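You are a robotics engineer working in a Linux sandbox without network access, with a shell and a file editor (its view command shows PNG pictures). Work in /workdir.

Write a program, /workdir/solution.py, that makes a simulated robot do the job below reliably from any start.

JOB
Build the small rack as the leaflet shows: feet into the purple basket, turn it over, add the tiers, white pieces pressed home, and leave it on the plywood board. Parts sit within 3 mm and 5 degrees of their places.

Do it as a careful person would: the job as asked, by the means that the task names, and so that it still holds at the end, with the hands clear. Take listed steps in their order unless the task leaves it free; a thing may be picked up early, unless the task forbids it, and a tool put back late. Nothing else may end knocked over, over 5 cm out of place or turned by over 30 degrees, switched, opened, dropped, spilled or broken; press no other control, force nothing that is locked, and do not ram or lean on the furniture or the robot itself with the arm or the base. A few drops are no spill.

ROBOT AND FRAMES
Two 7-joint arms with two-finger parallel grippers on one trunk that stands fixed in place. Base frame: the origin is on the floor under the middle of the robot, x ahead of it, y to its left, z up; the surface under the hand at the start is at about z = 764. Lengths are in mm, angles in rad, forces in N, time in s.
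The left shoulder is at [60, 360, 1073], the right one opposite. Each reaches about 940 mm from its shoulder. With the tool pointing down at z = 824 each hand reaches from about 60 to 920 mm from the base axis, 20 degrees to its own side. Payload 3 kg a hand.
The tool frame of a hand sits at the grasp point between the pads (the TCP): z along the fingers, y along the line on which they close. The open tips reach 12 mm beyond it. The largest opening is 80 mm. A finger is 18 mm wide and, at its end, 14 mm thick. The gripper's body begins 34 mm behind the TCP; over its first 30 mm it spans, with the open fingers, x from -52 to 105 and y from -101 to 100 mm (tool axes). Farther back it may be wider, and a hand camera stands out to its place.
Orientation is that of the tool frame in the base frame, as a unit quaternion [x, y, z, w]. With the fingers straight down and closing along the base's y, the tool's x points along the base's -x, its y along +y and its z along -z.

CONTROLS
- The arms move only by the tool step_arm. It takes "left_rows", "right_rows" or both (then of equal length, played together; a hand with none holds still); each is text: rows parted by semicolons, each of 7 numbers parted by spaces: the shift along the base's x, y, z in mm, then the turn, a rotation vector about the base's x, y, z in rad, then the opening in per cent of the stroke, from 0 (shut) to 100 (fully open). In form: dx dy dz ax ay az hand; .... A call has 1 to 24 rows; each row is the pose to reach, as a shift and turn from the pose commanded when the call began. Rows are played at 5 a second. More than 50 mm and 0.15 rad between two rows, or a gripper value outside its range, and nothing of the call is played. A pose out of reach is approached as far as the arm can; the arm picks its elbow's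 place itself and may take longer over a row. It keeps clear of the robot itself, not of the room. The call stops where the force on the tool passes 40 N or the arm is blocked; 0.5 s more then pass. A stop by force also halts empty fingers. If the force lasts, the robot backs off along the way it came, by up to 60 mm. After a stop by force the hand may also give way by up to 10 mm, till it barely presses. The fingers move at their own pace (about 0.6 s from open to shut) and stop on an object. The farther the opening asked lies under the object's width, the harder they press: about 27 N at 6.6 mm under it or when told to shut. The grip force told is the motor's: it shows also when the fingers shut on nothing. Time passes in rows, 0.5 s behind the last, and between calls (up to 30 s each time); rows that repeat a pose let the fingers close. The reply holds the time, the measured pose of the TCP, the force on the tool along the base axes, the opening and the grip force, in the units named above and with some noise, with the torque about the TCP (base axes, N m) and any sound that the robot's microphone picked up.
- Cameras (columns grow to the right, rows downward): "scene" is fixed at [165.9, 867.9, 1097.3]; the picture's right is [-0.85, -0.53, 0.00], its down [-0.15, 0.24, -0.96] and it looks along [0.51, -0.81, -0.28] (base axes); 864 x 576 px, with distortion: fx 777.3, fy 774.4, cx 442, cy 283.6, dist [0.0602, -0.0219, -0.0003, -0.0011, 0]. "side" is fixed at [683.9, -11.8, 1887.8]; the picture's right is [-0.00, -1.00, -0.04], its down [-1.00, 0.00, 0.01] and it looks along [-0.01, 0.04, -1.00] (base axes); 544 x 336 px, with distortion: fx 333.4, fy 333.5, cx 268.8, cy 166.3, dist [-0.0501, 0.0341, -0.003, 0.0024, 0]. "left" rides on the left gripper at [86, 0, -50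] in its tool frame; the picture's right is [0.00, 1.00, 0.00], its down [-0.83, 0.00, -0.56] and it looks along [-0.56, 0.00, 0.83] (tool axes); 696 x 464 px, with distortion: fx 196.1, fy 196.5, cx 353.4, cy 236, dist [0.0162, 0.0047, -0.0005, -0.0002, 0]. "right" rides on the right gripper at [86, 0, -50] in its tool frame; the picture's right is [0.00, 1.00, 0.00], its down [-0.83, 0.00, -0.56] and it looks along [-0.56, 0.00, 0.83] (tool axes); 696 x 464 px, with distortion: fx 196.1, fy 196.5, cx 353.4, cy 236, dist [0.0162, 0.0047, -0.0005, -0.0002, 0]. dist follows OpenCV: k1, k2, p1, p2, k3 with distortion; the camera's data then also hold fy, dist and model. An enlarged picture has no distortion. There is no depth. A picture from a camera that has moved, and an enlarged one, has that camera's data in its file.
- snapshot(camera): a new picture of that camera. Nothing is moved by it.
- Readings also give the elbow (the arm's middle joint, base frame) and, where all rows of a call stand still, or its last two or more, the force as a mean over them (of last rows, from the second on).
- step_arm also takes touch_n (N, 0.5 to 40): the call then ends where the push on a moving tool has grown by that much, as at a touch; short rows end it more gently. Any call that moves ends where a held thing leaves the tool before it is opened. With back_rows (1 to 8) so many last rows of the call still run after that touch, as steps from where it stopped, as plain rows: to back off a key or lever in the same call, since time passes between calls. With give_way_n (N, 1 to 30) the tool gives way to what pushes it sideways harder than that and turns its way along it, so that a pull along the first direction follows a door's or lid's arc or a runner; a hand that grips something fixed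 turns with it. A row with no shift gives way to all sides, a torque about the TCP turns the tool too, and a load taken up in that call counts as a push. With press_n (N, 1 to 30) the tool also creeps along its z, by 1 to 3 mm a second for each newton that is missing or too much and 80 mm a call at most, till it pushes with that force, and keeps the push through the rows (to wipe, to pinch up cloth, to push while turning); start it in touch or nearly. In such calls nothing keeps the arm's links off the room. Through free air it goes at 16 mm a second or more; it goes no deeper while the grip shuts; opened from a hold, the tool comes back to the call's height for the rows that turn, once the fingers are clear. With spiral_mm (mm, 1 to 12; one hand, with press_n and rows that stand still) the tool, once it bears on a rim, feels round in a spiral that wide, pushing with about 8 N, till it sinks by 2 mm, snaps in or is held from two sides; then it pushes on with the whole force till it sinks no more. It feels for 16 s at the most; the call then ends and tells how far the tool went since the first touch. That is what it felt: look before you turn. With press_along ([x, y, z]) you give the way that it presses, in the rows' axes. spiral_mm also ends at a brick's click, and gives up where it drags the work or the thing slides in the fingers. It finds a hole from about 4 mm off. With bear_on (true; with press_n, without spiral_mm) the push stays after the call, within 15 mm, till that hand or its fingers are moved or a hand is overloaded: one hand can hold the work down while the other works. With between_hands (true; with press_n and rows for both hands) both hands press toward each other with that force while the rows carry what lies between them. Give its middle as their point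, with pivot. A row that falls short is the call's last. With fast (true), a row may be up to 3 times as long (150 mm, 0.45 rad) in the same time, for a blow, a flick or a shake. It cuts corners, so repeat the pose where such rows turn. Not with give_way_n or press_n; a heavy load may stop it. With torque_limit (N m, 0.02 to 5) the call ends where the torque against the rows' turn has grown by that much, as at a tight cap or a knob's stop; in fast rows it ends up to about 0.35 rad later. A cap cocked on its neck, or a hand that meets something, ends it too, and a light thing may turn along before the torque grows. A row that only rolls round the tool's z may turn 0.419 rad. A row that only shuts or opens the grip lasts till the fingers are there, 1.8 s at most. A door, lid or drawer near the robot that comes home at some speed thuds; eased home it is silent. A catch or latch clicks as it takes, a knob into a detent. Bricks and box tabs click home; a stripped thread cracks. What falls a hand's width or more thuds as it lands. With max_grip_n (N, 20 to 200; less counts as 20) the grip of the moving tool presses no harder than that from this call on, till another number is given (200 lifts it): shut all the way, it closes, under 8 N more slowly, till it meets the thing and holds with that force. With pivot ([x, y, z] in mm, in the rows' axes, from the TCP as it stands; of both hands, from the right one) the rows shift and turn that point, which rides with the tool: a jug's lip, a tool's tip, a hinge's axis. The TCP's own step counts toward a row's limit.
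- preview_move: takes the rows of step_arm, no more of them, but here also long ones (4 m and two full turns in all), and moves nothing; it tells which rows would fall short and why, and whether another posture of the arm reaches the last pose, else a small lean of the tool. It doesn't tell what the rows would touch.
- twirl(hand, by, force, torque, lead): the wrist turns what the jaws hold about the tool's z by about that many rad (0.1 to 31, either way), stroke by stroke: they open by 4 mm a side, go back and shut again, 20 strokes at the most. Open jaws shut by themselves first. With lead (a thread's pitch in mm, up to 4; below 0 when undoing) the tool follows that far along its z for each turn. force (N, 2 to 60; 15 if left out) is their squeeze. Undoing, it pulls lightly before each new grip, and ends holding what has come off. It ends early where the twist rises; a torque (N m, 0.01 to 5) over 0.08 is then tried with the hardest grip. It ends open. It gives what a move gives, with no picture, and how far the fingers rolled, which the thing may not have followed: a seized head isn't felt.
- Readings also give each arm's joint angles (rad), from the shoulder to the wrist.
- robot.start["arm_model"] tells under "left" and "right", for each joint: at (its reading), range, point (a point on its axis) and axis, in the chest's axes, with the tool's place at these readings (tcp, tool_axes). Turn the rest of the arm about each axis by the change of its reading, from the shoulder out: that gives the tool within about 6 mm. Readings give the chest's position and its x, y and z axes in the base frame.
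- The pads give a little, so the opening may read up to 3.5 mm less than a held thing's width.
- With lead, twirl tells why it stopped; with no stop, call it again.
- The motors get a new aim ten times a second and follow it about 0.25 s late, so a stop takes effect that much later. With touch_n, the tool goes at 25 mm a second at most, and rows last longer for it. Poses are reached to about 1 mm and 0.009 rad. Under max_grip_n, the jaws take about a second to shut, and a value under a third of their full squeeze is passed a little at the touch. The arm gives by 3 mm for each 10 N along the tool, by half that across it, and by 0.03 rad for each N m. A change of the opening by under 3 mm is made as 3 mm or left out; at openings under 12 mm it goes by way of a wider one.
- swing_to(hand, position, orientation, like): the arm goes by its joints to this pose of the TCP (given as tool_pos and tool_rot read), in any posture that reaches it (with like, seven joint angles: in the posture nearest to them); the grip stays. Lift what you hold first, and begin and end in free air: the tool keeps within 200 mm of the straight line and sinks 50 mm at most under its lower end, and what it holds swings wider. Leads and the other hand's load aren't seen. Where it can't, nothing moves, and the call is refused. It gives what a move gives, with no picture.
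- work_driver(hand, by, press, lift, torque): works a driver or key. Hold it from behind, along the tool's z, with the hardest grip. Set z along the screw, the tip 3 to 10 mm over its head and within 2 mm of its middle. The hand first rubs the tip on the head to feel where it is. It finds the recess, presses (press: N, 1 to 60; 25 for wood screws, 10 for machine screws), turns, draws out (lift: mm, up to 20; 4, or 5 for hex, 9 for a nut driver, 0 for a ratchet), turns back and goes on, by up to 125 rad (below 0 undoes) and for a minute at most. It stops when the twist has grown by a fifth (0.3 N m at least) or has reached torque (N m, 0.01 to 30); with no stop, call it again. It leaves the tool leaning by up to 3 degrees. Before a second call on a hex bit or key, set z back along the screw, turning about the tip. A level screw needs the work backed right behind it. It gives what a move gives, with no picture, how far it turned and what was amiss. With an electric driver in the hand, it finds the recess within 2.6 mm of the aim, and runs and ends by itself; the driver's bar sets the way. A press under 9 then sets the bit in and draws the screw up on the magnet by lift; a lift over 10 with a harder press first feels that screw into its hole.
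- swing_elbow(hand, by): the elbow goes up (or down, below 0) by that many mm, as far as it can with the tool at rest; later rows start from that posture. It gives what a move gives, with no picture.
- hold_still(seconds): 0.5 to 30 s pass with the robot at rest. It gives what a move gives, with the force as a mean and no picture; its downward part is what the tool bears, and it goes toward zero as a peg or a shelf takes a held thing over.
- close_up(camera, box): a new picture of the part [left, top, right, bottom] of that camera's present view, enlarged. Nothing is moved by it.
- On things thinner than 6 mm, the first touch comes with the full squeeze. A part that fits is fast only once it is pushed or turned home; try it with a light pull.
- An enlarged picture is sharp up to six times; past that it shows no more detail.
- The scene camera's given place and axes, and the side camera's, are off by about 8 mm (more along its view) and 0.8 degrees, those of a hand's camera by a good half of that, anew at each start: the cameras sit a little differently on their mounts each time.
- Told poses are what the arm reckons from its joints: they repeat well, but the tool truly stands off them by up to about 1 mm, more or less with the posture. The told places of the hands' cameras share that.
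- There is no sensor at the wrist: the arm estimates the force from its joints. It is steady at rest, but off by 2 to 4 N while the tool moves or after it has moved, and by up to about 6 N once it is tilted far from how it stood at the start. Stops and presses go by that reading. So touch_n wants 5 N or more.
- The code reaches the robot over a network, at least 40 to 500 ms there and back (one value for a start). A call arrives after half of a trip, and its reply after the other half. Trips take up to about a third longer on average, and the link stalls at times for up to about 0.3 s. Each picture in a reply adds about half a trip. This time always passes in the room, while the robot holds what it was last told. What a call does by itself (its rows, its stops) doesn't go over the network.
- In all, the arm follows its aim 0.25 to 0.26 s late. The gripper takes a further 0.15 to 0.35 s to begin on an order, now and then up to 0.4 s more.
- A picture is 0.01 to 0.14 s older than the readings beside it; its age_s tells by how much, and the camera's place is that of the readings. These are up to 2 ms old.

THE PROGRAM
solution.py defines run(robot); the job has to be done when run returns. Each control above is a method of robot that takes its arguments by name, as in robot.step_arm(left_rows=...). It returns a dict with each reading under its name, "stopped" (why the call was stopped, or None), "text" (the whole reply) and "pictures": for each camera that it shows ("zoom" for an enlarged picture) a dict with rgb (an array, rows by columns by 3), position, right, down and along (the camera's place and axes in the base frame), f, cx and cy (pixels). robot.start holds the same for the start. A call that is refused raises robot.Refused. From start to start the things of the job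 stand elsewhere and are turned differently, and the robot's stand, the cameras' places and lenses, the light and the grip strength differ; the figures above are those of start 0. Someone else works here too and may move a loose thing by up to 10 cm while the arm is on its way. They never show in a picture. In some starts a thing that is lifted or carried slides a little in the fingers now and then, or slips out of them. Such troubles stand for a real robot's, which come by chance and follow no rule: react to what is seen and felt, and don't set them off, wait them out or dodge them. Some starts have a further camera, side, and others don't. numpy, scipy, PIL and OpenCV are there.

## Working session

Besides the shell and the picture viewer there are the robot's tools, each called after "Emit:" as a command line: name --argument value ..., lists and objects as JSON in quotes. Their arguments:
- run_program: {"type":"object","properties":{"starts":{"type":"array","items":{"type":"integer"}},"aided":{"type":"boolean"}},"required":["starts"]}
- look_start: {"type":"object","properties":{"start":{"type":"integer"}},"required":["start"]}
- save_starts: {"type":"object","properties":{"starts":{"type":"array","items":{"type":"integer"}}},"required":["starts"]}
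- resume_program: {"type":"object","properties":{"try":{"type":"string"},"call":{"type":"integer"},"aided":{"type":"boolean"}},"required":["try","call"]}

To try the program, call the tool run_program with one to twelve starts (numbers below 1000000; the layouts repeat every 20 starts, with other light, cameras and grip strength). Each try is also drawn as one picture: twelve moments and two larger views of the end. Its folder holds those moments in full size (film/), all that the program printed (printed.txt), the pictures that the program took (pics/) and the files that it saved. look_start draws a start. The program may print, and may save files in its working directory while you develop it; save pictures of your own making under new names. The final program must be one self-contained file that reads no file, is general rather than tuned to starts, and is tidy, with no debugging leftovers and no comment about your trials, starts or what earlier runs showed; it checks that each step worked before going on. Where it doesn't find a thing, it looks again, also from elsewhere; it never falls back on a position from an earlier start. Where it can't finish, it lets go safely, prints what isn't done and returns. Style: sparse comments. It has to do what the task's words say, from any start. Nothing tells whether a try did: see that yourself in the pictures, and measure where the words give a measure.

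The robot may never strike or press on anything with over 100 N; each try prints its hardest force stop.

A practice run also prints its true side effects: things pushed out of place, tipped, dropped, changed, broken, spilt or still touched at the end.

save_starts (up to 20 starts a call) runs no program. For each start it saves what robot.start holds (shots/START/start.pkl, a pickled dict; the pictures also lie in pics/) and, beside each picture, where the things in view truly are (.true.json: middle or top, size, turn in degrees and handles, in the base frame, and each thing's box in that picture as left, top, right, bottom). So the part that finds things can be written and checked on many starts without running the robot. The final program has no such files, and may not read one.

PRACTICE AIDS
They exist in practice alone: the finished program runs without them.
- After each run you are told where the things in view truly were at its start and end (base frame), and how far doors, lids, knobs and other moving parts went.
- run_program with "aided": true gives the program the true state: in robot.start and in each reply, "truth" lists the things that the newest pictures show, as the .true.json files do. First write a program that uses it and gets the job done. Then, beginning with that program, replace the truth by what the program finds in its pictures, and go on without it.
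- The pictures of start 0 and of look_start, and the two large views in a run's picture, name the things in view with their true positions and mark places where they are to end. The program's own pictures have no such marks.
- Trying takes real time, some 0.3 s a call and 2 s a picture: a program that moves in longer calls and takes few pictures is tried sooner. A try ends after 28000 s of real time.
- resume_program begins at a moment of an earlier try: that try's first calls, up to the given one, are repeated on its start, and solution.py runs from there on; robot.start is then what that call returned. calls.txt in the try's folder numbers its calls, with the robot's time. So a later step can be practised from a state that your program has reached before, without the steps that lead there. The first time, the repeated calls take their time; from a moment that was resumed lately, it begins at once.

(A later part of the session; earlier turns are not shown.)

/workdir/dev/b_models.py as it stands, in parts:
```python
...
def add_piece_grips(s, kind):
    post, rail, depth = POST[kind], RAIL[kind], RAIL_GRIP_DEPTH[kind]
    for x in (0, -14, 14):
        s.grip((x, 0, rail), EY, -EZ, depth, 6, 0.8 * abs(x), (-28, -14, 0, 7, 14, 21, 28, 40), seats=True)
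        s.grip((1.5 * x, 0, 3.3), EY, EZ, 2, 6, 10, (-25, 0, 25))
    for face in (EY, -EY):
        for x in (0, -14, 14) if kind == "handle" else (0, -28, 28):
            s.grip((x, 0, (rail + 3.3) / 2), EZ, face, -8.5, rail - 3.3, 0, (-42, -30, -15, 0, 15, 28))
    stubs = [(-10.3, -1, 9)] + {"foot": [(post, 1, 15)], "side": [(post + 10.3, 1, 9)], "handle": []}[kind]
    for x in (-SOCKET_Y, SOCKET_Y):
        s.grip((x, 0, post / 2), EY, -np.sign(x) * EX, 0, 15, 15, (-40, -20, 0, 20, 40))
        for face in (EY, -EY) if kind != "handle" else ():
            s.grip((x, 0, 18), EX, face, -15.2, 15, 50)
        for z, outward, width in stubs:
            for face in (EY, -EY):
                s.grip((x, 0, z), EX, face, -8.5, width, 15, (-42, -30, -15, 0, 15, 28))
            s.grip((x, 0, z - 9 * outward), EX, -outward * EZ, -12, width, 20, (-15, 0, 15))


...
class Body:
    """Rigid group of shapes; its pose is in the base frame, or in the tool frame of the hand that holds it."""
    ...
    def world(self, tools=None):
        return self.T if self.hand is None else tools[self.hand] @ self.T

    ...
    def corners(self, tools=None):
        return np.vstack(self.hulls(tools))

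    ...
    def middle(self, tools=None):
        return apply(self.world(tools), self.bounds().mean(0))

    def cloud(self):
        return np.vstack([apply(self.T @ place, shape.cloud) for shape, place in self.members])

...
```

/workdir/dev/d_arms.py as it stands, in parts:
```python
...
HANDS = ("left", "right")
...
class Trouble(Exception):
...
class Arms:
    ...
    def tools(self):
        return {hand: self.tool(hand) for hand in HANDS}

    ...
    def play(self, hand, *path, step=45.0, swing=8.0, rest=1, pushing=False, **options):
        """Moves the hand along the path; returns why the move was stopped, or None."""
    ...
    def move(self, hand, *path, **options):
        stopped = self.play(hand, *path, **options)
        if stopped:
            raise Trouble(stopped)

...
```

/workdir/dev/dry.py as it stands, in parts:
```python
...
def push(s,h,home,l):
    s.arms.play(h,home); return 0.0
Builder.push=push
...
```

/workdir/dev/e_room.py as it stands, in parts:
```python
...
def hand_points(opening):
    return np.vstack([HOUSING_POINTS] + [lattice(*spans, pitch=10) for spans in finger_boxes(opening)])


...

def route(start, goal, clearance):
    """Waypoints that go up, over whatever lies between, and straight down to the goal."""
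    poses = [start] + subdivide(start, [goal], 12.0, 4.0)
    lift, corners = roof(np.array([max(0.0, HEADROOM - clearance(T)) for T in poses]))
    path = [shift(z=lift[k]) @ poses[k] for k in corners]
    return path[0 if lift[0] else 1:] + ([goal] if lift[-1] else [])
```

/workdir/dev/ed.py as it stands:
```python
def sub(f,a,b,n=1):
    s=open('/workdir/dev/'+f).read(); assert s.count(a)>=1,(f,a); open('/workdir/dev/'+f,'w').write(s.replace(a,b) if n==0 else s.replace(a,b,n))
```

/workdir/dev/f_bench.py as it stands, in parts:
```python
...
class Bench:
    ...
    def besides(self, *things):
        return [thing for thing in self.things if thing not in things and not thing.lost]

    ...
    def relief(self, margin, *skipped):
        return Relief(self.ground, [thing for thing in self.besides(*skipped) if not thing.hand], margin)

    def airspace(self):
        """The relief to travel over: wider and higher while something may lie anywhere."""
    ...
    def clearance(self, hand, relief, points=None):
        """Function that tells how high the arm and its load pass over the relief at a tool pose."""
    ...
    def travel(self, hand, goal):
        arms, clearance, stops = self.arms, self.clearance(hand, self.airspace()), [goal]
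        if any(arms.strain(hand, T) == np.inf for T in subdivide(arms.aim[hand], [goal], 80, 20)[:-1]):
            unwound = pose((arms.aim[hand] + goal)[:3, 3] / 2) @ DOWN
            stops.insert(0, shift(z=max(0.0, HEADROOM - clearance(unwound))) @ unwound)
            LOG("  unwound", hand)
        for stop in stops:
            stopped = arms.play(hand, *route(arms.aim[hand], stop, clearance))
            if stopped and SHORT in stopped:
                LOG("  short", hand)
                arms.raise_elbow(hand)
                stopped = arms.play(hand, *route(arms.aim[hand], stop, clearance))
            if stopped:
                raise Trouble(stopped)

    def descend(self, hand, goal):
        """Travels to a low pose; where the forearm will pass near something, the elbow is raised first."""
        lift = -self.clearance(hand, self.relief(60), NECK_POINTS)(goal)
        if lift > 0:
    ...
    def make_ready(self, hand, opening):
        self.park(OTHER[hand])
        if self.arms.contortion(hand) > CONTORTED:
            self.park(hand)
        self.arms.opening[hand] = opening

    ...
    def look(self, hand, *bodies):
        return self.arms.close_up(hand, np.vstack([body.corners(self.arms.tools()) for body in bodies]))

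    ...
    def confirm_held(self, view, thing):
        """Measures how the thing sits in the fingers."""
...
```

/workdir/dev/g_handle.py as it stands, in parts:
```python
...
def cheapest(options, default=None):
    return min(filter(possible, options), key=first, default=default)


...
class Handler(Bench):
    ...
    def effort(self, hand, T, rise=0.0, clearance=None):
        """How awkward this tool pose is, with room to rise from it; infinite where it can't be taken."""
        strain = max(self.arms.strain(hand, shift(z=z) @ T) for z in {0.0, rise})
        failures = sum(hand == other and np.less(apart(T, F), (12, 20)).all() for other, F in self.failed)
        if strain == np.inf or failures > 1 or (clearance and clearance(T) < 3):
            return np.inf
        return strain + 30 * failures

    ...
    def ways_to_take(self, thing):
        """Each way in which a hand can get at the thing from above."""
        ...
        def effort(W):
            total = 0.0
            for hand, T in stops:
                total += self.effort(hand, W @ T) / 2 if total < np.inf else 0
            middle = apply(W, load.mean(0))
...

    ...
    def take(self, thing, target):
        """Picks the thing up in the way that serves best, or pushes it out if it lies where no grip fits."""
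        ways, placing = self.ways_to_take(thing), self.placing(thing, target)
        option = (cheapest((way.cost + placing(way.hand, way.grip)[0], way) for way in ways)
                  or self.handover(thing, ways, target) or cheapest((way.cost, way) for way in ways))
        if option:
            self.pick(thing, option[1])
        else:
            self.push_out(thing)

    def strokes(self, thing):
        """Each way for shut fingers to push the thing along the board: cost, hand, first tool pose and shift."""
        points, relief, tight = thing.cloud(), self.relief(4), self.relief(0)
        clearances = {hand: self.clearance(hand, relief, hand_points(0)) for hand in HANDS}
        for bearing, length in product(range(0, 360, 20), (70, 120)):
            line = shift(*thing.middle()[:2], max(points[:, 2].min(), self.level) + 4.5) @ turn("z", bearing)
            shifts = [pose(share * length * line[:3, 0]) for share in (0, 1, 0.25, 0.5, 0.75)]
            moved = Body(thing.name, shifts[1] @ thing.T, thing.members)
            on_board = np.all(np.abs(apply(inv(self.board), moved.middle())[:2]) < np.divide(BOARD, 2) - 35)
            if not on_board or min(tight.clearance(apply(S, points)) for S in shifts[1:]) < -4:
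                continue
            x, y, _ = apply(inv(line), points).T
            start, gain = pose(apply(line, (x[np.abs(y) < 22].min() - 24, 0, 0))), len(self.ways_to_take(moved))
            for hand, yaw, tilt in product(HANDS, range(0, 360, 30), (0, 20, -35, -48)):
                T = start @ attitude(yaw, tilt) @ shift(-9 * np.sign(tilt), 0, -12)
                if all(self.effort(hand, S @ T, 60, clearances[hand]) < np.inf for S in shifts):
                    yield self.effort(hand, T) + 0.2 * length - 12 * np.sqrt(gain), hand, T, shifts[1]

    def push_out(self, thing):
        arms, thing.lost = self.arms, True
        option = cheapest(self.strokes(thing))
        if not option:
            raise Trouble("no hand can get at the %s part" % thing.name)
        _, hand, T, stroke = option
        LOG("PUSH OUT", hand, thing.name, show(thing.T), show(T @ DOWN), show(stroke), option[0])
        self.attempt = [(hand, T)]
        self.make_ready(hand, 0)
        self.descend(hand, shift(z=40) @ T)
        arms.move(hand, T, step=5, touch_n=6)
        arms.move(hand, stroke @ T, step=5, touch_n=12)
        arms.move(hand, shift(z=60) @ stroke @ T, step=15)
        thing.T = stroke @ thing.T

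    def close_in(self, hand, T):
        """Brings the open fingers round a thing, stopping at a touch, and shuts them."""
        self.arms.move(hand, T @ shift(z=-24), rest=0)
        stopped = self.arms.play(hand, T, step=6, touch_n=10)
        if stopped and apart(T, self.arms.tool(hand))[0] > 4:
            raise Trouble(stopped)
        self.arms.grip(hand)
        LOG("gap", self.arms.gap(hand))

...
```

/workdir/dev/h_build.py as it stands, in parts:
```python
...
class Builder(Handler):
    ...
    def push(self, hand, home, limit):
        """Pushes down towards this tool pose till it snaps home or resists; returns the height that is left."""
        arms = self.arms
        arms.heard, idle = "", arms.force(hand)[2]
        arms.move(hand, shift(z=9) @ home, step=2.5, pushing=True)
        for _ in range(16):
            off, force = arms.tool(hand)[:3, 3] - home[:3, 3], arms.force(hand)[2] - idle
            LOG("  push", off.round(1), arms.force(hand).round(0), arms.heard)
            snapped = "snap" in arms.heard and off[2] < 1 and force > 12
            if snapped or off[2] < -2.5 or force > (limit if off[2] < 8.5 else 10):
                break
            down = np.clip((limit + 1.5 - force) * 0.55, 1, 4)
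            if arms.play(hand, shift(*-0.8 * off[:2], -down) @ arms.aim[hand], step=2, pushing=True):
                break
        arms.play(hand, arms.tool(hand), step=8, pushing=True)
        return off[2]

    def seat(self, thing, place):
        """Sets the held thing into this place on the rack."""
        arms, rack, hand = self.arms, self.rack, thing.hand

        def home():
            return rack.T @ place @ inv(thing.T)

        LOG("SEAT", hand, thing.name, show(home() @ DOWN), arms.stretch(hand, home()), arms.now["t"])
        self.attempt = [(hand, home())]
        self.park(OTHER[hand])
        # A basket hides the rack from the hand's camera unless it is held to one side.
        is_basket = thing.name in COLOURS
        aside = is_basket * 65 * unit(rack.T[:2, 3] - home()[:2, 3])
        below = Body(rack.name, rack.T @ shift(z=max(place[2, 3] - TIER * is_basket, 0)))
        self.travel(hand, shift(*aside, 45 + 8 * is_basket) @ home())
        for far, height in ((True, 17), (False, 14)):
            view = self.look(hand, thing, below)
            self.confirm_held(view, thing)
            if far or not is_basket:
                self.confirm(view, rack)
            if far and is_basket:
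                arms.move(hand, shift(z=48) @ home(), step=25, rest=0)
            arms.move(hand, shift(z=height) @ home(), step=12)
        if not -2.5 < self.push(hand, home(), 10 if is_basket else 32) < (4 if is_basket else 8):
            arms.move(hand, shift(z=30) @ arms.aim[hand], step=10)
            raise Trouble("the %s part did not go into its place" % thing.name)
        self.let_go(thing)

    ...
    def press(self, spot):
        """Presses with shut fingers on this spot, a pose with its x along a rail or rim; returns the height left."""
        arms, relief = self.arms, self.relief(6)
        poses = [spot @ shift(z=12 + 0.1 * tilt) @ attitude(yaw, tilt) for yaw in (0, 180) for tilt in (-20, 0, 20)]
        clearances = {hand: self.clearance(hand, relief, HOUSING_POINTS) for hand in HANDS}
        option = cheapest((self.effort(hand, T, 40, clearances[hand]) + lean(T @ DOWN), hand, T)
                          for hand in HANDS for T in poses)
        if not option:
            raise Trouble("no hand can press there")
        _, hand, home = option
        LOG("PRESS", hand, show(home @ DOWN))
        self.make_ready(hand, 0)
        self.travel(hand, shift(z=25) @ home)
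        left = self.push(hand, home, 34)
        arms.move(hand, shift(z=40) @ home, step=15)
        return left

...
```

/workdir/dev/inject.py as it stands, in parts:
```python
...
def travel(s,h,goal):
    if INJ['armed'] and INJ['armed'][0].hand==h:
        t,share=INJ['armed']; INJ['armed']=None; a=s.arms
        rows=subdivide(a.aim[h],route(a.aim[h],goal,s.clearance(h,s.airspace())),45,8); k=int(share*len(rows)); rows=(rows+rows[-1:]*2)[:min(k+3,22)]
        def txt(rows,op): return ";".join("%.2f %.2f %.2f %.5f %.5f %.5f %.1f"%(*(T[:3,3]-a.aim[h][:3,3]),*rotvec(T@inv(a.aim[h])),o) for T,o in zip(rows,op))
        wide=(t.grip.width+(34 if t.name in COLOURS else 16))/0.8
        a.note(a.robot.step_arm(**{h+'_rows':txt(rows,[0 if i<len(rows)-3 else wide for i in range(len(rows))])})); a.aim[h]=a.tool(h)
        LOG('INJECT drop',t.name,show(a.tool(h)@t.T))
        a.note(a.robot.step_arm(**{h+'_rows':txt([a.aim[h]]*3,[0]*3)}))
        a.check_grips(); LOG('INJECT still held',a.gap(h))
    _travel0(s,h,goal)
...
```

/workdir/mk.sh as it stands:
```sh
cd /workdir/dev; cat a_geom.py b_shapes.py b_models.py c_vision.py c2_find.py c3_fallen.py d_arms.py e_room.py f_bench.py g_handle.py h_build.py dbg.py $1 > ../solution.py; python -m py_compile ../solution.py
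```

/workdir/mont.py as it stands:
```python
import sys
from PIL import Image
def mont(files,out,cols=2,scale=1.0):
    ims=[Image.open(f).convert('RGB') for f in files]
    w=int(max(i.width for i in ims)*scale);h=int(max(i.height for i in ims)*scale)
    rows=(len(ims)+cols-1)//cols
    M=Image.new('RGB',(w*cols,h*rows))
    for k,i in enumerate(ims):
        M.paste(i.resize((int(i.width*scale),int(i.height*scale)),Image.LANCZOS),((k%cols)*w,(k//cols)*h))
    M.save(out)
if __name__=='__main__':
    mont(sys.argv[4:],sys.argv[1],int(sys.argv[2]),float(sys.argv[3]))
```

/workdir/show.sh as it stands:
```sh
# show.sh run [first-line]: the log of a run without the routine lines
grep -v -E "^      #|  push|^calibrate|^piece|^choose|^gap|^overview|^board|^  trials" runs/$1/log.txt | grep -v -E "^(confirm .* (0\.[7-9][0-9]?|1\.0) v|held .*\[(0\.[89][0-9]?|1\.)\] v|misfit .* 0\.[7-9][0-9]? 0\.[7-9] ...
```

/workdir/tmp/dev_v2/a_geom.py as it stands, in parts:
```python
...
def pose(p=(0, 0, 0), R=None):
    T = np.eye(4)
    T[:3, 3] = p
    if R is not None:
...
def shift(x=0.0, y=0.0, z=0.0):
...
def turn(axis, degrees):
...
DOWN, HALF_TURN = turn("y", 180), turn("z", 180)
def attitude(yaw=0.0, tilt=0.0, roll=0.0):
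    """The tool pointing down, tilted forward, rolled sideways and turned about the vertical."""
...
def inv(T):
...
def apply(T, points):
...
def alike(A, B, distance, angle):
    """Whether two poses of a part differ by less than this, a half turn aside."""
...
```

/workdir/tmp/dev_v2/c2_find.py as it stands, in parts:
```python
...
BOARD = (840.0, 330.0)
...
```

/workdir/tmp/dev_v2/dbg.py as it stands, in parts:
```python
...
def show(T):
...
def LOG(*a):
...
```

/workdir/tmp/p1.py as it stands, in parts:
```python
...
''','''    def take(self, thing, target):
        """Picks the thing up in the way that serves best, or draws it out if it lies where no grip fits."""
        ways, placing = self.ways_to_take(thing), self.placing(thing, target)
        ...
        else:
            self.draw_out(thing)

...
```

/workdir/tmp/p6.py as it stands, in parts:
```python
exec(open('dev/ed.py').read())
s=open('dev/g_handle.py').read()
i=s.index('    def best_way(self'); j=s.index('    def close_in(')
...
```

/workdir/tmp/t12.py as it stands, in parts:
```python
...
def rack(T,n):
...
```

```bash
cd /workdir; cat >> tmp/t9.py <<'EOF'
    self=b; thing=t
    points, relief, tight = thing.cloud(), self.relief(4), self.relief(0)
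    clearances = {hand: self.clearance(hand, relief, hand_points(0)) for hand in HANDS}
    for bearing, length in product(range(-20, 200, 20), (70, 120)):
            line = shift(*thing.middle()[:2], max(points[:, 2].min(), self.level) + 4.5) @ turn("z", bearing)
            shifts = [pose(share * length * line[:3, 0]) for share in (0, 1, 0.25, 0.5, 0.75)]
            moved = Body(thing.name, shifts[1] @ thing.T, thing.members)
            on_board = np.all(np.abs(apply(inv(self.board), moved.middle())[:2]) < np.divide(BOARD, 2) - 35)
            x, y, _ = apply(inv(line), points).T
            start, gain = pose(apply(line, (x[np.abs(y) < 22].min() - 24, 0, 0))), len(self.ways_to_take(moved))
            n=0
            for hand, yaw, tilt in product(HANDS, range(0, 360, 30), (0, 20, -35, -48)):
                T = start @ attitude(yaw, tilt) @ shift(-9 * np.sign(tilt), 0, -12)
                n+=all(self.effort(hand, S @ T, 60, clearances[hand]) < np.inf for S in shifts)
            print(bearing,length,on_board,round(min(tight.clearance(apply(S, points)) for S in shifts[1:])),start[:2,3].round(),gain,n,end=' | ' if length==70 else '\n')
EOF
python tmp/t9.py
```

```text
ways 0
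[513.6 197.5 782.3 | -0.3 0.3 -93.9] [503.2 66.7 844.3 | 91.0 -0.4 0.1] 8 2.9998154640197754
   34 left [430.0 218.9 792.2 | 90.0 48.0 0.0] [120.0 0.0 0.0 | 0.0 0.0 0.0]
   35 left [437.3 246.7 792.2 | 90.0 48.0 0.0] [65.8 -23.9 0.0 | 0.0 0.0 0.0]
   35 left [431.5 218.5 792.2 | 60.0 48.0 0.0] [70.0 0.0 0.0 | 0.0 0.0 0.0]
   36 left [438.8 246.3 792.2 | 60.0 48.0 0.0] [65.8 -23.9 0.0 | 0.0 0.0 0.0]
-20 70 True 1 [437. 244.] 0 3 | -20 120 True -270 [437. 244.] 0 1
0 70 True 1 [430. 216.] 0 3 | 0 120 True 1 [430. 216.] 1 2
20 70 True -8 [433. 186.] 1 0 | 20 120 True -8 [433. 186.] 2 0
40 70 True -11 [449. 162.] 3 0 | 40 120 True -11 [449. 162.] 4 0
60 70 True -11 [488. 171.] 4 0 | 60 120 True -11 [488. 171.] 12 0
80 70 True 1 [506. 174.] 7 0 | 80 120 True -4 [506. 174.] 16 0
100 70 True 1 [521. 174.] 13 0 | 100 120 True 1 [521. 174.] 22 0
120 70 True 1 [540. 171.] 11 0 | 120 120 False 1 [540. 171.] 30 0
140 70 True 1 [579. 161.] 17 0 | 140 120 False 1 [579. 161.] 28 0
160 70 False 1 [595. 186.] 6 0 | 160 120 False 1 [595. 186.] 20 0
180 70 False 1 [597. 216.] 4 1 | 180 120 False 1 [597. 216.] 18 1
ways 0
[586.2 178.0 784.9 | -5.5 0.2 9.9] [551.0 67.6 843.9 | -89.1 0.0 -0.1] 0 2.0600247383117676
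-20 70 True -172 [507. 200.] 7 0 | -20 120 True -172 [507. 200.] 21 0
0 70 True -108 [502. 172.] 7 0 | 0 120 True -108 [502. 172.] 19 0
20 70 True 1 [509. 144.] 8 0 | 20 120 True 1 [509. 144.] 24 0
40 70 True 1 [542. 135.] 9 0 | 40 120 True 1 [542. 135.] 22 0
60 70 True 1 [564. 135.] 6 0 | 60 120 True -10 [564. 135.] 14 0
80 70 True 1 [580. 138.] 7 0 | 80 120 True -10 [580. 138.] 22 0
100 70 True 1 [592. 133.] 5 0 | 100 120 True 1 [592. 133.] 32 0
120 70 True 1 [610. 130.] 4 0 | 120 120 True 1 [610. 130.] 11 0
140 70 True 1 [645. 122.] 2 0 | 140 120 False 1 [645. 122.] 8 0
160 70 True -97 [664. 143.] 2 0 | 160 120 False -89 [664. 143.] 17 0
180 70 True -163 [669. 172.] 1 0 | 180 120 False -163 [669. 172.] 3 0
```

```bash
cd /workdir; cat > tmp/p7.py <<'EOF'
exec(open('dev/ed.py').read())
s=open('dev/g_handle.py').read()
i=s.index('    def strokes(self'); j=s.index('    def close_in(')
open('tmp/push_out.txt','w').write(s[i:j])
s=s[:i]+'''    def strokes(self, thing):
        """Each way to draw the thing along under shut fingertips: cost, hand, first tool pose and shift."""
        points, relief, tight = thing.cloud(), self.relief(4), self.relief(0)
        clearances = {hand: self.clearance(hand, relief, hand_points(0)) for hand in HANDS}
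        spots, middle = self.rng.choice(points[points[:, 2] > self.level + 7], 40), points.mean(0)
        for bearing in range(0, 360, 20):
            shifts = [pose(length * turn("z", bearing)[:3, 0]) for length in (0, 80, 25, 50)]
            moved = Body(thing.name, shifts[1] @ thing.T, thing.members)
            on_board = np.all(np.abs(apply(inv(self.board), moved.middle())[:2]) < np.divide(BOARD, 2) - 35)
            if on_board and min(tight.clearance(apply(S, points)) for S in shifts[1:]) > -4:
                gain = 12 * np.sqrt(len(self.ways_to_take(moved)))
                for hand, spot, (yaw, tilt) in product(HANDS, spots, ((180, 20), (0, -35), (0, -48))):
                    T = pose(spot) @ attitude(bearing + yaw, tilt) @ shift(-9 * np.sign(tilt), 0, -12)
                    if all(self.effort(hand, S @ T, 60, clearances[hand]) < np.inf for S in shifts):
                        yield self.effort(hand, T) + 2 * np.linalg.norm((spot - middle)[:2]) - gain, hand, T, shifts[1]

    def draw_out(self, thing):
        arms, thing.lost = self.arms, True
        option = cheapest(self.strokes(thing))
        if not option:
            raise Trouble("no hand can get at the %s part" % thing.name)
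        _, hand, T, stroke = option
        LOG("DRAW OUT", hand, thing.name, show(thing.T), show(T @ DOWN), show(stroke), option[0])
        self.attempt = [(hand, T)]
        self.make_ready(hand, 0)
        self.descend(hand, shift(z=max(thing.corners()[:, 2].max() + 24 - T[2, 3], 12)) @ T)
        arms.play(hand, shift(z=-3) @ T, step=4, touch_n=5)
        bearing = shift(z=-3) @ arms.aim[hand]
        arms.move(hand, bearing, pushing=True)
        arms.move(hand, shift(*stroke[:2, 3] / 4) @ bearing, step=5, pushing=True)
        arms.move(hand, stroke @ bearing, step=8, pushing=True)
        arms.move(hand, shift(z=60) @ arms.aim[hand], step=15)
        thing.T = stroke @ thing.T

'''+s[j:]
open('dev/g_handle.py','w').write(s)
sub('g_handle.py','self.push_out(thing)','self.draw_out(thing)')
sub('g_handle.py','or pushes it out if','or draws it out if')
sub('b_models.py','width, 20, (-15, 0, 15))','width, 20, (-30, -15, 0, 15, 30))')
EOF
python tmp/p7.py; head -9 tmp/t9.py > tmp/t9b.py; python tmp/t9b.py;  sh mk.sh x.py
```

```text
ways 0
[513.6 197.5 782.3 | -0.3 0.3 -93.9] [503.2 66.7 844.3 | 91.0 -0.4 0.1] 78 1.734799861907959
   -9 left [507.2 211.4 796.3 | 100.0 48.0 -0.0] [-13.9 78.8 0.0 | 0.0 0.0 0.0]
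   -7 left [506.2 211.0 796.3 | 120.0 48.0 0.0] [-40.0 69.3 0.0 | 0.0 0.0 0.0]
   -5 left [504.2 211.2 793.8 | 100.0 48.0 -0.0] [-13.9 78.8 0.0 | 0.0 0.0 0.0]
   -4 left [504.3 226.4 795.3 | 100.0 48.0 -0.0] [-13.9 78.8 0.0 | 0.0 0.0 0.0]
ways 0
[586.2 178.0 784.9 | -5.5 0.2 9.9] [551.0 67.6 843.9 | -89.1 0.0 -0.1] 11 1.6988146305084229
   83 left [638.3 168.5 851.4 | 40.0 48.0 -0.0] [61.3 51.4 0.0 | 0.0 0.0 0.0]
   84 left [638.3 167.9 854.4 | 40.0 48.0 -0.0] [61.3 51.4 0.0 | 0.0 0.0 0.0]
   90 left [641.5 171.1 848.9 | 40.0 48.0 -0.0] [61.3 51.4 0.0 | 0.0 0.0 0.0]
   90 left [641.7 172.6 855.2 | 40.0 48.0 -0.0] [61.3 51.4 0.0 | 0.0 0.0 0.0]
```

Emit:
resume_program --try "018_start1" --call 374 --aided true

```text
start 1: the program ran to its end; ended at 1311 s after 166 calls; force stops 4, the hardest at 108 N; side effects: mr handle1 is still touched; mr high2 is still touched; picture: runs/021_start1/film.png
truly, at the start (base frame, mm): plywood board top [585.0, 110.0, 772.0], turned -90.0 degrees; purple basket middle [605.0, 110.0, 795.0], turned -90.0 degrees; small pink basket middle [497.0, 385.0, 795.0], turned -90.0 degrees; small blue basket middle [497.0, -165.0, 795.0], turned -90.0 degrees; small foot panel middle [665.0, 285.0, 801.0], turned -90.0 degrees; small foot panel middle [665.0, -65.0, 801.0], turned -90.0 degrees; small side panel middle [665.0, 405.0, 821.0], turned -90.0 degrees; small side panel middle [665.0, -185.0, 821.0], turned -90.0 degrees; small side panel middle [665.0, 465.0, 821.0], turned -90.0 degrees; small side panel middle [665.0, -245.0, 821.0], turned -90.0 degrees; arched handle middle [665.0, 345.0, 800.0], turned -90.0 degrees; arched handle middle [665.0, -125.0, 800.0], turned -90.0 degrees; rack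 parts board middle [585.0, 110.0, 774.0], turned -90.0 degrees; rack leaflet middle [889.0, 122.0, 897.0], turned -90.0 degrees
truly, at the end (base frame, mm): plywood board top [585.0, 110.0, 772.0], turned -90.0 degrees; purple basket middle [538.0, 63.0, 821.0], turned -87.0 degrees; small pink basket middle [539.0, 63.0, 923.0], turned 93.0 degrees; small blue basket middle [586.0, 62.0, 974.0], turned 0.0 degrees; small foot panel middle [534.0, 148.0, 800.0], turned -87.0 degrees; small foot panel middle [542.0, -22.0, 800.0], turned -87.0 degrees; small side panel middle [535.0, 148.0, 881.0], turned -87.0 degrees; small side panel middle [543.0, -21.0, 881.0], turned 93.0 degrees; small side panel middle [535.0, 151.0, 984.0], turned -87.0 degrees; small side panel middle [542.0, -20.0, 984.0], turned -87.0 degrees; arched handle middle [499.0, 61.0, 941.0], turned -180.0 degrees; arched handle middle [665.0, -125.0, 800.0], turned -90.0 degrees; rack parts board middle [585.0, 110.0, 774.0], turned -90.0 degrees; rack leaflet middle [889.0, 122.0, 897.0], turned -90.0 degrees
Trouble: stopped in row 7 (left hand): the force on the tool passed its limit at 40 N (the readings are from after the stop); the commanded pose is now the measured one
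Trouble: the handle part did not go into its place
Trouble: the purple part is not where it was
Trouble: the purple part was not found again
Trouble: stopped in row 14 (right hand): the force on the tool passed its limit at 40 N (the readings are from after the stop); the commanded pose is now the measured one
Trouble: stopped in row 16 (right hand): the force on the tool passed its limit at 59 N (the readings are from after the stop); the commanded pose is now the measured one
Trouble: stopped in row 20 (right hand): the force on the tool passed its limit at 108 N (the readings are from after the stop); the commanded pose is now the measured one
Not done, still to be fitted: handle, handle
```

```bash
cd /workdir; r=$(ls runs | tail -1); sh show.sh $r 160; grep -A9 -m1 "DRAW OUT" runs/$r/log.txt | cut -c1-140; grep -c leant runs/$r/log.txt
```

```text
resumed ['handle', 'handle'] [('purple', False), ('handle', False), ('handle', True)]
review purple [503.2 66.9 844.8 | 91.0 -0.4 0.1] 0.88
sight handle [513.5 197.0 782.2 | -0.2 0.2 -92.9] 0.93 v001_left
sight handle [513.8 197.5 781.5 | -0.3 0.1 -93.6] 0.89 v005_left
DRAW OUT left handle [513.8 197.5 781.5 | -0.3 0.1 -93.6] [513.3 214.5 797.9 | 100.0 48.0 -0.0] [-13.9 78.8 0.0 | 0.0 0.0 0.0] -10.36
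  descend 52.49
TROUBLE row 7 (left hand): the force on the tool passed its limit at 40 N (the readings are from after the stop)
review purple [503.2 66.9 844.2 | 91.0 -0.4 0.2] 0.89
sight handle [508.5 238.0 781.0 | 2.7 0.1 -92.8] 0.93 v009_left
sight handle [508.5 238.3 781.0 | -177.3 0.1 92.6] 0.85 v013_left
PICK left handle [457.1 226.0 789.9 | -87.3 -2.6 0.1] [52.0 8.5 -10.3 | 90.0 -90.0 0.0] (9, 15.0, False) 33 53.26 949.7
  descend 106.15
HAND OVER left handle [599.6 153.1 1101.8 | -61.4 -70.7 -173.5] [570.4 101.1 1147.2 | -161.3 39.6 154.5] [0.6 0.0 43.2 | 180.0 40.0 180.0] 978.6
  unwound left
held handle [0.5 -1.2 -0.3 | -0.1 -0.3 -0.0] [0.79 0.57 0.76 0.79] v019_right
held handle [-0.4 -0.7 -0.0 | 0.0 0.2 -0.0] [0.77 0.59 0.77 0.78] v020_right
SEAT right handle [503.2 150.6 1092.4 | 1.0 -39.8 0.3] 533.68 1011.2
held handle [0.6 0.1 1.6 | 0.2 3.7 -1.2] [0.79 0.61 0.73 0.77] v022_right
TROUBLE the handle part did not go into its place heard: snap
SEAT right handle [504.2 150.8 1094.1 | 1.1 -43.5 -0.7] 530.27 1033.5
held handle [-1.0 -0.2 -0.9 | -0.1 1.4 0.8] [0.69 0.59 0.7  0.7 ] v023_right
confirm purple [504.1 66.4 843.0 | 92.1 -0.5 0.1] 0.48 v023_right
TROUBLE the purple part is not where it was heard: snap
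spot purple []
sight purple [503.7 66.5 843.7 | 90.7 -0.2 0.1] 0.58 v024_left
spot purple []
sight purple [503.7 66.4 844.2 | 90.7 -0.2 0.0] 0.48 v028_left
spot purple []
sight purple [503.7 66.2 844.1 | 90.7 -0.1 0.1] 0.48 v032_left
spot purple []
sight purple [503.9 66.4 843.8 | 90.7 -0.2 0.1] 0.46 v036_left
spot purple []
sight purple [503.7 66.3 844.5 | 90.6 -0.2 0.1] 0.74 v040_left
spot purple []
sight purple [503.6 66.4 844.2 | 90.7 -0.2 0.0] 0.46 v044_left
spot purple []
sight purple [503.3 66.3 843.9 | 90.5 -0.0 0.2] 0.92 v048_left
spot purple []
sight purple [503.5 66.5 843.8 | 90.8 -0.2 0.1] 0.43 v052_left
TROUBLE the purple part was not found again heard: snap
SET ASIDE handle [479.4 51.8 784.2 | -1.9 4.5 -19.9]
SET ASIDE handle [474.6 56.4 784.3 | 91.4 4.6 20.3]
SET ASIDE handle [484.1 56.4 784.1 | 88.9 4.7 -9.8]
DRAW OUT left handle [513.8 197.5 781.5 | -0.3 0.1 -93.6] [513.3 214.5 797.9 | 100.0 48.0 -0.0] [-13.9 78.8 0.0 | 0.0 0.0 0.0] -10.36
  descend 52.49
      #18 t892 l p[513. 214. 865.] e[-0.6  0.  -0.3] a[-0.1  0.1  0.3] F[-1. -0.  3.] gap0.0 st346 w[-67.  52.  53.] q[-40.  17.  48. 143.  
      #20 t899 l p[513. 215. 813.] e[-0.1  0.4 -0.5] a[-0.2  0.   0.3] F[-1.  0.  2.] gap0.0 st360 w[-67.  52.  53.] q[-18.  23.  26. 140.  
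      #21 t901 l p[513. 215. 797.] e[-0.1  0.2  2.4] a[-0.   0.2  0.2] F[-1. -0.  3.] gap0.0 st366 w[-67.  52.  53.] q[-18.  25.  26. 138.  
      #22 t902 l p[514. 215. 797.] e[0.9 0.3 3. ] a[-0.1 -0.2  0.1] F[-0. -1. 12.] gap0.0 st366 w[-68.  52.  53.] q[-18.  25.  26. 138.  84.
      #23 t904 l p[510. 233. 797.] e[ 0.8 -1.3  2.9] a[-0.2 -0.1  0. ] F[-1. -3. 10.] gap0.0 st363 w[-66.  54.  52.] q[-19.  25.  24. 139.  
      #24 t906 l p[503. 272. 795.] e[  4.1 -21.4   1.1] a[-0.2 -0.1  0.1] F[-1. -1.  2.] gap0.0 st358 w[-63.  57.  50.] q[-22.  24.  21. 141
TROUBLE stopped in row 7 (left hand): the force on the tool passed its limit at 40 N (the readings are from after the stop); the commanded p
      #26 t910 l p[504. 272. 795.] e[0. 0. 0.] a[0. 0. 0.] F[-1. -1.  2.] gap0.0 st358 w[-63.  57.  50.] q[-22.  24.  21. 140.  78.  40.  25
0
```

```bash
cd /workdir; ls runs/021_start1/*.jpg | tr '\n' ' '; python mont.py tmp/m.png 2 0.8 runs/021_start1/v022_right_purple.jpg runs/021_start1/v023_right_purple.jpg runs/021_start1/v026_left_sight.jpg runs/021_start1/v030_left_sight.jpg; sed -n '/^SEAT right handle \[503.2/,/not where it was/p' runs/021_start1/log.txt | cut -c1-125
```

```text
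runs/021_start1/v003_left_sight.jpg runs/021_start1/v007_left_sight.jpg runs/021_start1/v011_left_sight.jpg runs/021_start1/v015_left_sight.jpg runs/021_start1/v017_left_handle.jpg runs/021_start1/v018_left_held.jpg runs/021_start1/v019_right_held.jpg runs/021_start1/v020_right_held.jpg runs/021_start1/v021_right_held.jpg runs/021_start1/v021_right_purple.jpg runs/021_start1/v022_right_held.jpg runs/021_start1/v022_right_purple.jpg runs/021_start1/v023_right_held.jpg runs/021_start1/v023_right_purple.jpg runs/021_start1/v026_left_sight.jpg runs/021_start1/v030_left_sight.jpg runs/021_start1/v034_left_sight.jpg runs/021_start1/v038_left_sight.jpg runs/021_start1/v042_left_sight.jpg runs/021_start1/v046_left_sight.jpg runs/021_start1/v050_left_sight.jpg runs/021_start1/v054_left_sight.jpg SEAT right handle [503.2 150.6 1092.4 | 1.0 -39.8 0.3] 533.68 1011.2
      #69 t1013 r p[ 503.  150. 1137.] e[-0.  -0.4  0. ] a[-0.1 -0.1 -0. ] F[-0. -0.  2.] gap5.3 st547 w[-46.  48.  85.] q[ 5
held handle [0.4 0.8 -0.6 | -0.1 -0.3 0.4] [0.81] v021_right
confirm purple [504.9 67.8 844.9 | 90.7 -0.3 -0.1] 0.87 v021_right
      #71 t1016 r p[ 505.  150. 1109.] e[-0.3 -0.8 -0.6] a[0.2 0.  0.2] F[-0. -1.  1.] gap5.3 st538 w[-49.  45.  88.] q[ 58. 
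held handle [0.6 0.1 1.6 | 0.2 3.7 -1.2] [0.79 0.61 0.73 0.77] v022_right
confirm purple [505.0 67.8 844.6 | 90.9 -0.3 -0.1] 0.83 v022_right
      #73 t1019 r p[ 504.  150. 1108.] e[ 0.2 -0.5  0.4] a[0.1 0.2 0. ] F[ 1. -1.  0.] gap5.3 st534 w[-55.  46.  94.] q[ 59. 
      #74 t1021 r p[ 504.  151. 1104.] e[-0.4  0.1  1. ] a[0.3 0.4 0.1] F[-0. -1.  1.] gap5.3 st533 w[-55.  45.  94.] q[ 59. 
  push [-0.4  0.1 10. ] [-0. -1.  1.] 
      #75 t1022 r p[ 503.  151. 1101.] e[-1.1 -0.   1.9] a[ 0.2  0.3 -0.2] F[0. 2. 3.] gap5.3 st532 w[-55.  45.  95.] q[ 59. 
  push [-0.8 -0.1  6.9] [0. 2. 3.] 
      #76 t1024 r p[ 504.  151. 1099.] e[-1.1  0.1  4. ] a[0.3 0.4 0.1] F[1. 2. 8.] gap5.3 st532 w[-55.  45.  95.] q[ 59.  12
  push [-0.2  0.1  5. ] [1. 2. 8.] 
      #77 t1025 r p[ 504.  151. 1096.] e[-1.   0.3  4.7] a[ 0.2 -0.  -0.1] F[2. 1. 9.] gap5.3 st531 w[-56.  45.  96.] q[ 59. 
  push [0.1 0.2 1.7] [2. 1. 9.] 
      #78 t1027 r p[ 504.  151. 1094.] e[-0.9  0.7  7.1] a[ 0.3 -0.  -0.1] F[ 2.  2. 14.] gap5.3 st530 w[-56.  45.  96.] q[ 5
  push [0.1 0.5 0.1] [ 2.  2. 14.] 
      #79 t1028 r p[ 505.  151. 1092.] e[-0.4  0.8  8.4] a[ 0.4 -0.  -0. ] F[ 2.  0. 17.] gap5.6 st529 w[-57.  44.  97.] q[ 5
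  push [ 0.5  0.2 -2.6] [ 2.  0. 17.] heard: snap
      #80 t1030 r p[ 505.  151. 1092.] e[ 0.  -0.3  0.2] a[0. 0. 0.] F[ 2. -0.  3.] gap5.3 st529 w[-57.  44.  97.] q[ 59.  12
      #81 t1031 r p[ 505.  151. 1121.] e[-0.1 -0.2 -0.4] a[ 0.1 -0.   0. ] F[1. 1. 0.] gap5.3 st537 w[-54.  46.  93.] q[ 59. 
TROUBLE the handle part did not go into its place heard: snap
SEAT right handle [504.2 150.8 1094.1 | 1.1 -43.5 -0.7] 530.27 1033.5
      #83 t1035 r p[ 504.  151. 1140.] e[-0.3 -0.   0.4] a[-0.   0.1  0.1] F[ 1. -2.  1.] gap5.3 st544 w[-52.  48.  90.] q[ 5
held handle [-1.0 -0.2 -0.9 | -0.1 1.4 0.8] [0.69 0.59 0.7  0.7 ] v023_right
confirm purple [504.1 66.4 843.0 | 92.1 -0.5 0.1] 0.48 v023_right
TROUBLE the purple part is not where it was heard: snap
```

View /workdir/tmp/m.png

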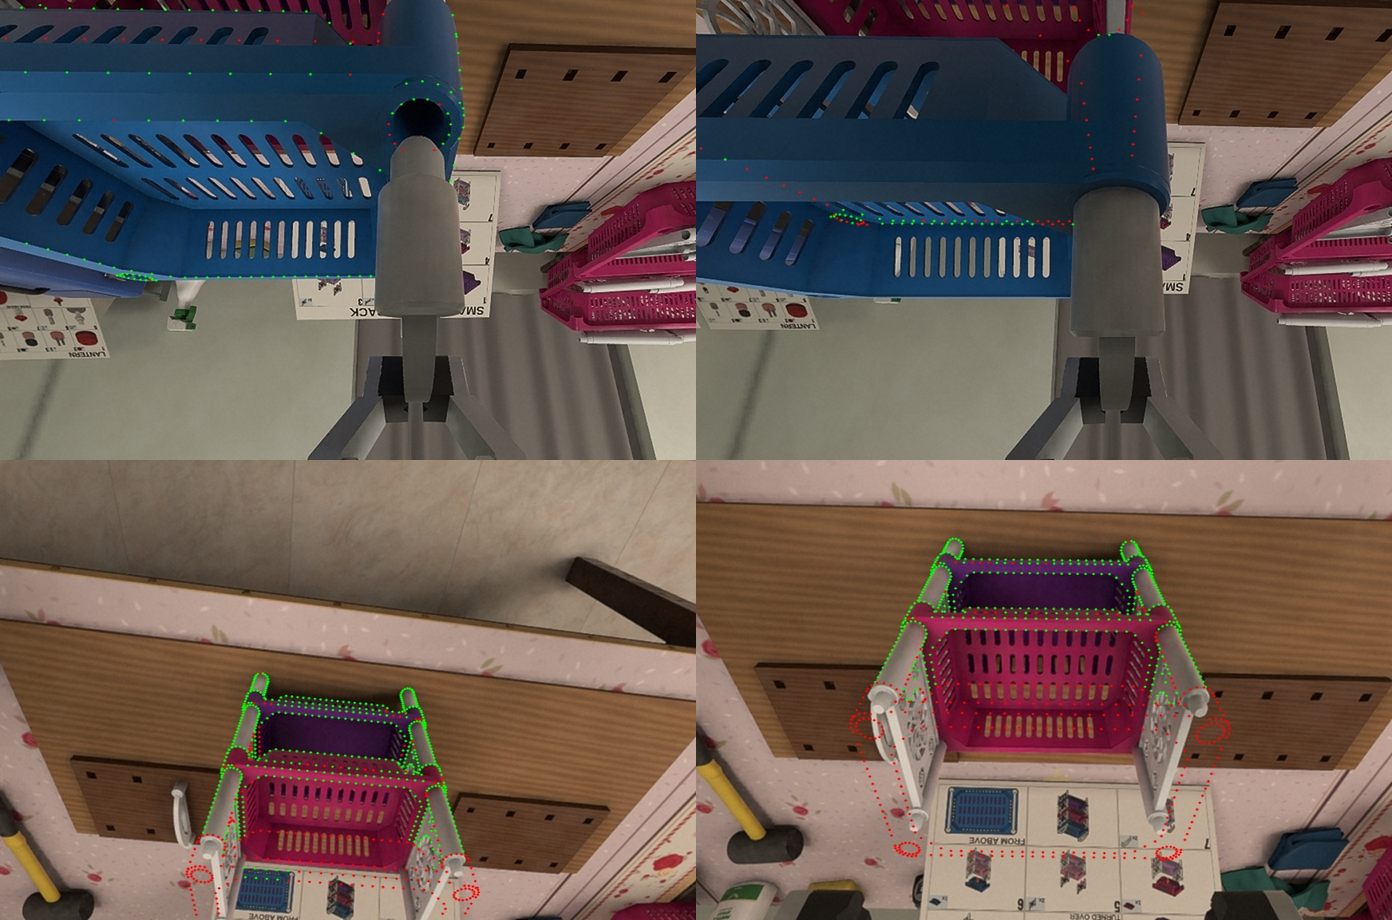

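```bash
cd /workdir; cat > tmp/p8.py <<'EOF'
exec(open('dev/ed.py').read())
sub('f_bench.py','''[thing for thing in self.besides(*skipped) if not thing.hand], margin)''','''[thing for thing in self.things if not (thing.hand or thing in skipped)], margin)''')
sub('e_room.py','''def route(start, goal, clearance):
    """Waypoints that go up, over whatever lies between, and straight down to the goal."""''','''def route(start, goal, clearance):
    """Waypoints that go up and over whatever lies between, to the goal or to a place straight above it."""''')
sub('e_room.py','''    path = [shift(z=lift[k]) @ poses[k] for k in corners]
    return path[0 if lift[0] else 1:] + ([goal] if lift[-1] else [])''','''    return [shift(z=lift[k]) @ poses[k] for k in corners[0 if lift[0] else 1:]]''')
sub('f_bench.py','''            if stopped:
                raise Trouble(stopped)

    def descend''','''            if stopped:
                raise Trouble(stopped)
        if arms.aim[hand][2, 3] - goal[2, 3] > 0.1:
            arms.move(hand, goal, step=10, touch_n=12)

    def descend''')
sub('g_handle.py','self.relief(4), self.relief(0)','self.relief(4, thing), self.relief(0, thing)')
sub('g_handle.py','''        bearing = shift(z=-3) @ arms.aim[hand]
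        arms.move(hand, bearing, pushing=True)
        arms.move(hand, shift(*stroke[:2, 3] / 4) @ bearing, step=5, pushing=True)
        arms.move(hand, stroke @ bearing, step=8, pushing=True)
''','''        arms.move(hand, shift(z=-2.5) @ arms.aim[hand], pushing=True)
        arms.play(hand, stroke @ arms.aim[hand], step=4, touch_n=15, pushing=True)
''')
sub('h_build.py','''till it snaps home or resists; returns the height that is left."""''','''till it snaps home or resists; returns the height left and the force."""''')
sub('h_build.py','''        return off[2]
''','''        return off[2], force
''')
sub('h_build.py','''        if not -2.5 < self.push(hand, home(), 10 if is_basket else 32) < (4 if is_basket else 8):
''','''        limit, depth = (10, 4) if is_basket else (32, 8)
        left, force = self.push(hand, home(), limit)
        seated = -2.5 < left < depth
        if not seated and force > 8:
            # It may have slid in the fingers; a piece that is in its sockets would lift the basket with it.
            self.confirm_held(self.look(hand, thing, below), thing)
            seated = alike(thing.world(arms.tools()), rack.T @ place, depth, 6)
        if not seated:
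''')
sub('h_build.py','left = self.push(hand, home, 34)','left, _ = self.push(hand, home, 34)')
sub('dry.py','s.arms.play(h,home); return 0.0','s.arms.play(h,home); return 0.0,0.0')
sub('inject.py','route(a.aim[h],goal,s.clearance(h,s.airspace()))','route(a.aim[h],goal,s.clearance(h,s.airspace()))+[goal]')
EOF
python tmp/p8.py; sed -n '/def travel/,/def parking/p' dev/f_bench.py; python dev/dry.py 0 7 | cut -c1-250; sh mk.sh x.py
```

```text
    def travel(self, hand, goal):
        arms, clearance, stops = self.arms, self.clearance(hand, self.airspace()), [goal]
        if any(arms.strain(hand, T) == np.inf for T in subdivide(arms.aim[hand], [goal], 80, 20)[:-1]):
            unwound = pose((arms.aim[hand] + goal)[:3, 3] / 2) @ DOWN
            stops.insert(0, shift(z=max(0.0, HEADROOM - clearance(unwound))) @ unwound)
            LOG("  unwound", hand)
        for stop in stops:
            stopped = arms.play(hand, *route(arms.aim[hand], stop, clearance))
            if stopped and SHORT in stopped:
                LOG("  short", hand)
                arms.raise_elbow(hand)
                stopped = arms.play(hand, *route(arms.aim[hand], stop, clearance))
            if stopped:
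                raise Trouble(stopped)
        if arms.aim[hand][2, 3] - goal[2, 3] > 0.1:
            arms.move(hand, goal, step=10, touch_n=12)

    def descend(self, hand, goal):
        """Travels to a low pose; where the forearm will pass near something, the elbow is raised first."""
        lift = -self.clearance(hand, self.relief(60), NECK_POINTS)(goal)
        if lift > 0:
            LOG("  descend", lift)
            self.travel(hand, shift(z=lift) @ goal)
            self.arms.raise_elbow(hand)
        self.travel(hand, goal)

    def parking(self, hand):
0 (685, 60) The rack is built site [-75. -10.] worst 660 Lfo+175/0 Rfo-175/0 Rpu+0/0 <HO [646. -50. 981.]> Lsi+295/0 Rsi-355/0 Lpi+275/8 Lsi+355/0 Rsi-295/0 Rbl-275/8 Lha+235/0(94) Rha-235/0(89) t14
7 (535, 260) The rack is built site [-75. -30.] worst 630 Lfo+175/0 Lfo-175/0 Lpu+0/0 <HO [534.  70. 971.]> Lsi+295/0 Lsi+355/0 Lpi+275/8 Lsi-295/0 Lsi-355/0 Lbl-275/8(116) Lha+235/0(89) Rha-235/0(107) t14
```

Emit:
resume_program --try "018_start1" --call 374 --aided true

```text
start 1: the program ran to its end; ended at 1149 s after 129 calls; force stops 0; side effects: none; picture: runs/022_start1/film.png
truly, at the start (base frame, mm): plywood board top [585.0, 110.0, 772.0], turned -90.0 degrees; purple basket middle [605.0, 110.0, 795.0], turned -90.0 degrees; small pink basket middle [497.0, 385.0, 795.0], turned -90.0 degrees; small blue basket middle [497.0, -165.0, 795.0], turned -90.0 degrees; small foot panel middle [665.0, 285.0, 801.0], turned -90.0 degrees; small foot panel middle [665.0, -65.0, 801.0], turned -90.0 degrees; small side panel middle [665.0, 405.0, 821.0], turned -90.0 degrees; small side panel middle [665.0, -185.0, 821.0], turned -90.0 degrees; small side panel middle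 [665.0, 465.0, 821.0], turned -90.0 degrees; small side panel middle [665.0, -245.0, 821.0], turned -90.0 degrees; arched handle middle [665.0, 345.0, 800.0], turned -90.0 degrees; arched handle middle [665.0, -125.0, 800.0], turned -90.0 degrees; rack parts board middle [585.0, 110.0, 774.0], turned -90.0 degrees; rack leaflet middle [889.0, 122.0, 897.0], turned -90.0 degrees
truly, at the end (base frame, mm): plywood board top [585.0, 110.0, 772.0], turned -90.0 degrees; purple basket middle [503.0, 67.0, 821.0], turned -88.0 degrees; small pink basket middle [503.0, 67.0, 923.0], turned 92.0 degrees; small blue basket middle [503.0, 67.0, 1025.0], turned -88.0 degrees; small foot panel middle [500.0, 152.0, 800.0], turned -88.0 degrees; small foot panel middle [505.0, -18.0, 800.0], turned -88.0 degrees; small side panel middle [501.0, 152.0, 881.0], turned -88.0 degrees; small side panel middle [506.0, -18.0, 881.0], turned 92.0 degrees; small side panel middle [501.0, 152.0, 984.0], turned -88.0 degrees; small side panel middle [506.0, -18.0, 983.0], turned -88.0 degrees; arched handle middle [501.0, 151.0, 1065.0], turned 92.0 degrees; arched handle middle [506.0, -18.0, 1064.0], turned -88.0 degrees
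The rack is built and stands on the board.
```

```bash
cd /workdir; r=$(ls runs | tail -1); sh show.sh $r 160; grep -A9 -m1 "DRAW OUT" runs/$r/log.txt | cut -c1-120; grep -c leant runs/$r/log.txt
```

```text
resumed ['handle', 'handle'] [('purple', False), ('handle', False), ('handle', True)]
review purple [503.2 66.9 844.9 | 91.0 -0.4 0.1] 0.88
sight handle [513.6 197.1 781.8 | -0.2 0.2 -92.9] 0.92 v001_left
sight handle [513.8 197.6 781.8 | -0.3 -0.0 -95.4] 0.89 v005_left
DRAW OUT left handle [513.8 197.6 781.8 | -0.3 -0.0 -95.4] [516.4 215.7 798.1 | 100.0 48.0 -0.0] [-13.9 78.8 0.0 | 0.0 0.0 0.0] -2.31
  descend 16.57
review purple [503.0 67.2 844.3 | 91.0 -0.3 0.1] 0.89
sight handle [500.3 273.8 781.1 | -0.2 0.1 -92.4] 0.95 v009_left
sight handle [500.6 274.0 780.2 | 179.9 0.4 92.2] 0.84 v013_left
PICK left handle [448.5 264.2 788.8 | -90.2 -2.2 0.4] [52.0 8.5 -10.3 | 90.0 -90.0 0.0] (9, 15.0, False) 33 40.2 974.1
  descend 106.46
held handle [-0.2 -0.3 0.1 | 0.0 -0.2 0.0] [0.8  0.51 0.8  0.8 ] v018_left
HAND OVER left handle [580.3 21.7 1159.9 | 20.5 -46.1 89.2] [511.7 -21.8 1227.3 | 162.2 39.8 64.1] [-52.0 -10.0 -15.6 | 90.0 62.0 -0.0] 1001.0
  unwound left
HAND OVER right handle [555.6 0.5 1206.0 | -150.0 -11.9 113.9] [577.8 26.0 1134.0 | 175.4 -74.2 -111.2] [1.0 0.0 42.1 | 180.0 28.0 180.0] 1036.7
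SEAT left handle [503.0 151.2 1090.5 | 0.8 -27.6 -0.0] 364.78 1060.2
held handle [0.1 0.4 -0.5 | -0.0 -0.6 1.2] [0.79 0.74 0.74 0.8 ] v023_left
PICK right handle [664.1 -125.3 826.2 | -0.1 28.1 0.2] [-1.0 0.0 42.1 | 180.0 -28.0 180.0] (6, 16.8, True) 30 56.87 1089.9
SEAT right handle [504.1 -18.5 1090.4 | 1.4 27.9 0.1] 606.87 1107.8
DRAW OUT left handle [513.8 197.6 781.8 | -0.3 -0.0 -95.4] [516.4 215.7 798.1 | 100.0 48.0 -0.0] [-13.9 78.8 0.0 | 0.0 0
  descend 16.57
      #18 t890 l p[ 516.  215. 1164.] e[-0.3 -0.3  0.1] a[ 0.  -0.1  0.3] F[-1. -1.  3.] gap0.0 st401 w[-54.  65.  70.] 
      #19 t898 l p[516. 216. 988.] e[-0.1 -0.   0.5] a[ 0.1 -0.2  0.3] F[-1. -0.  3.] gap0.0 st344 w[-66.  53.  52.] q[-
      #20 t905 l p[516. 216. 830.] e[-0.8 -0.1  0.4] a[ 0.1 -0.2  0.3] F[-1.  0.  2.] gap0.0 st357 w[-67.  52.  53.] q[-
      #22 t909 l p[ 517.  216. 1164.] e[ 0.2 -0.1  0. ] a[-0.2  0.  -0.1] F[-1. -0.  3.] gap0.0 st402 w[-54.  66.  70.] 
      #23 t918 l p[516. 216. 979.] e[-0.6 -0.2  0.4] a[-0.3  0.1 -0.1] F[-1. -0.  4.] gap0.0 st344 w[-65.  54.  52.] q[-
      #24 t925 l p[517. 216. 814.] e[0.2 0.1 0.5] a[-0.2  0.  -0.1] F[-1. -0.  3.] gap0.0 st364 w[-67.  52.  53.] q[-28.
      #25 t927 l p[516. 216. 797.] e[ 0.1 -0.1  2.2] a[-0.3  0.2  0. ] F[-1. -0.  4.] gap0.0 st369 w[-67.  52.  53.] q[-
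      #26 t928 l p[517. 216. 797.] e[0.4 0.4 2.5] a[-0.  -0.2 -0. ] F[-2.  1. 14.] gap0.0 st369 w[-67.  52.  53.] q[-27.
0
```

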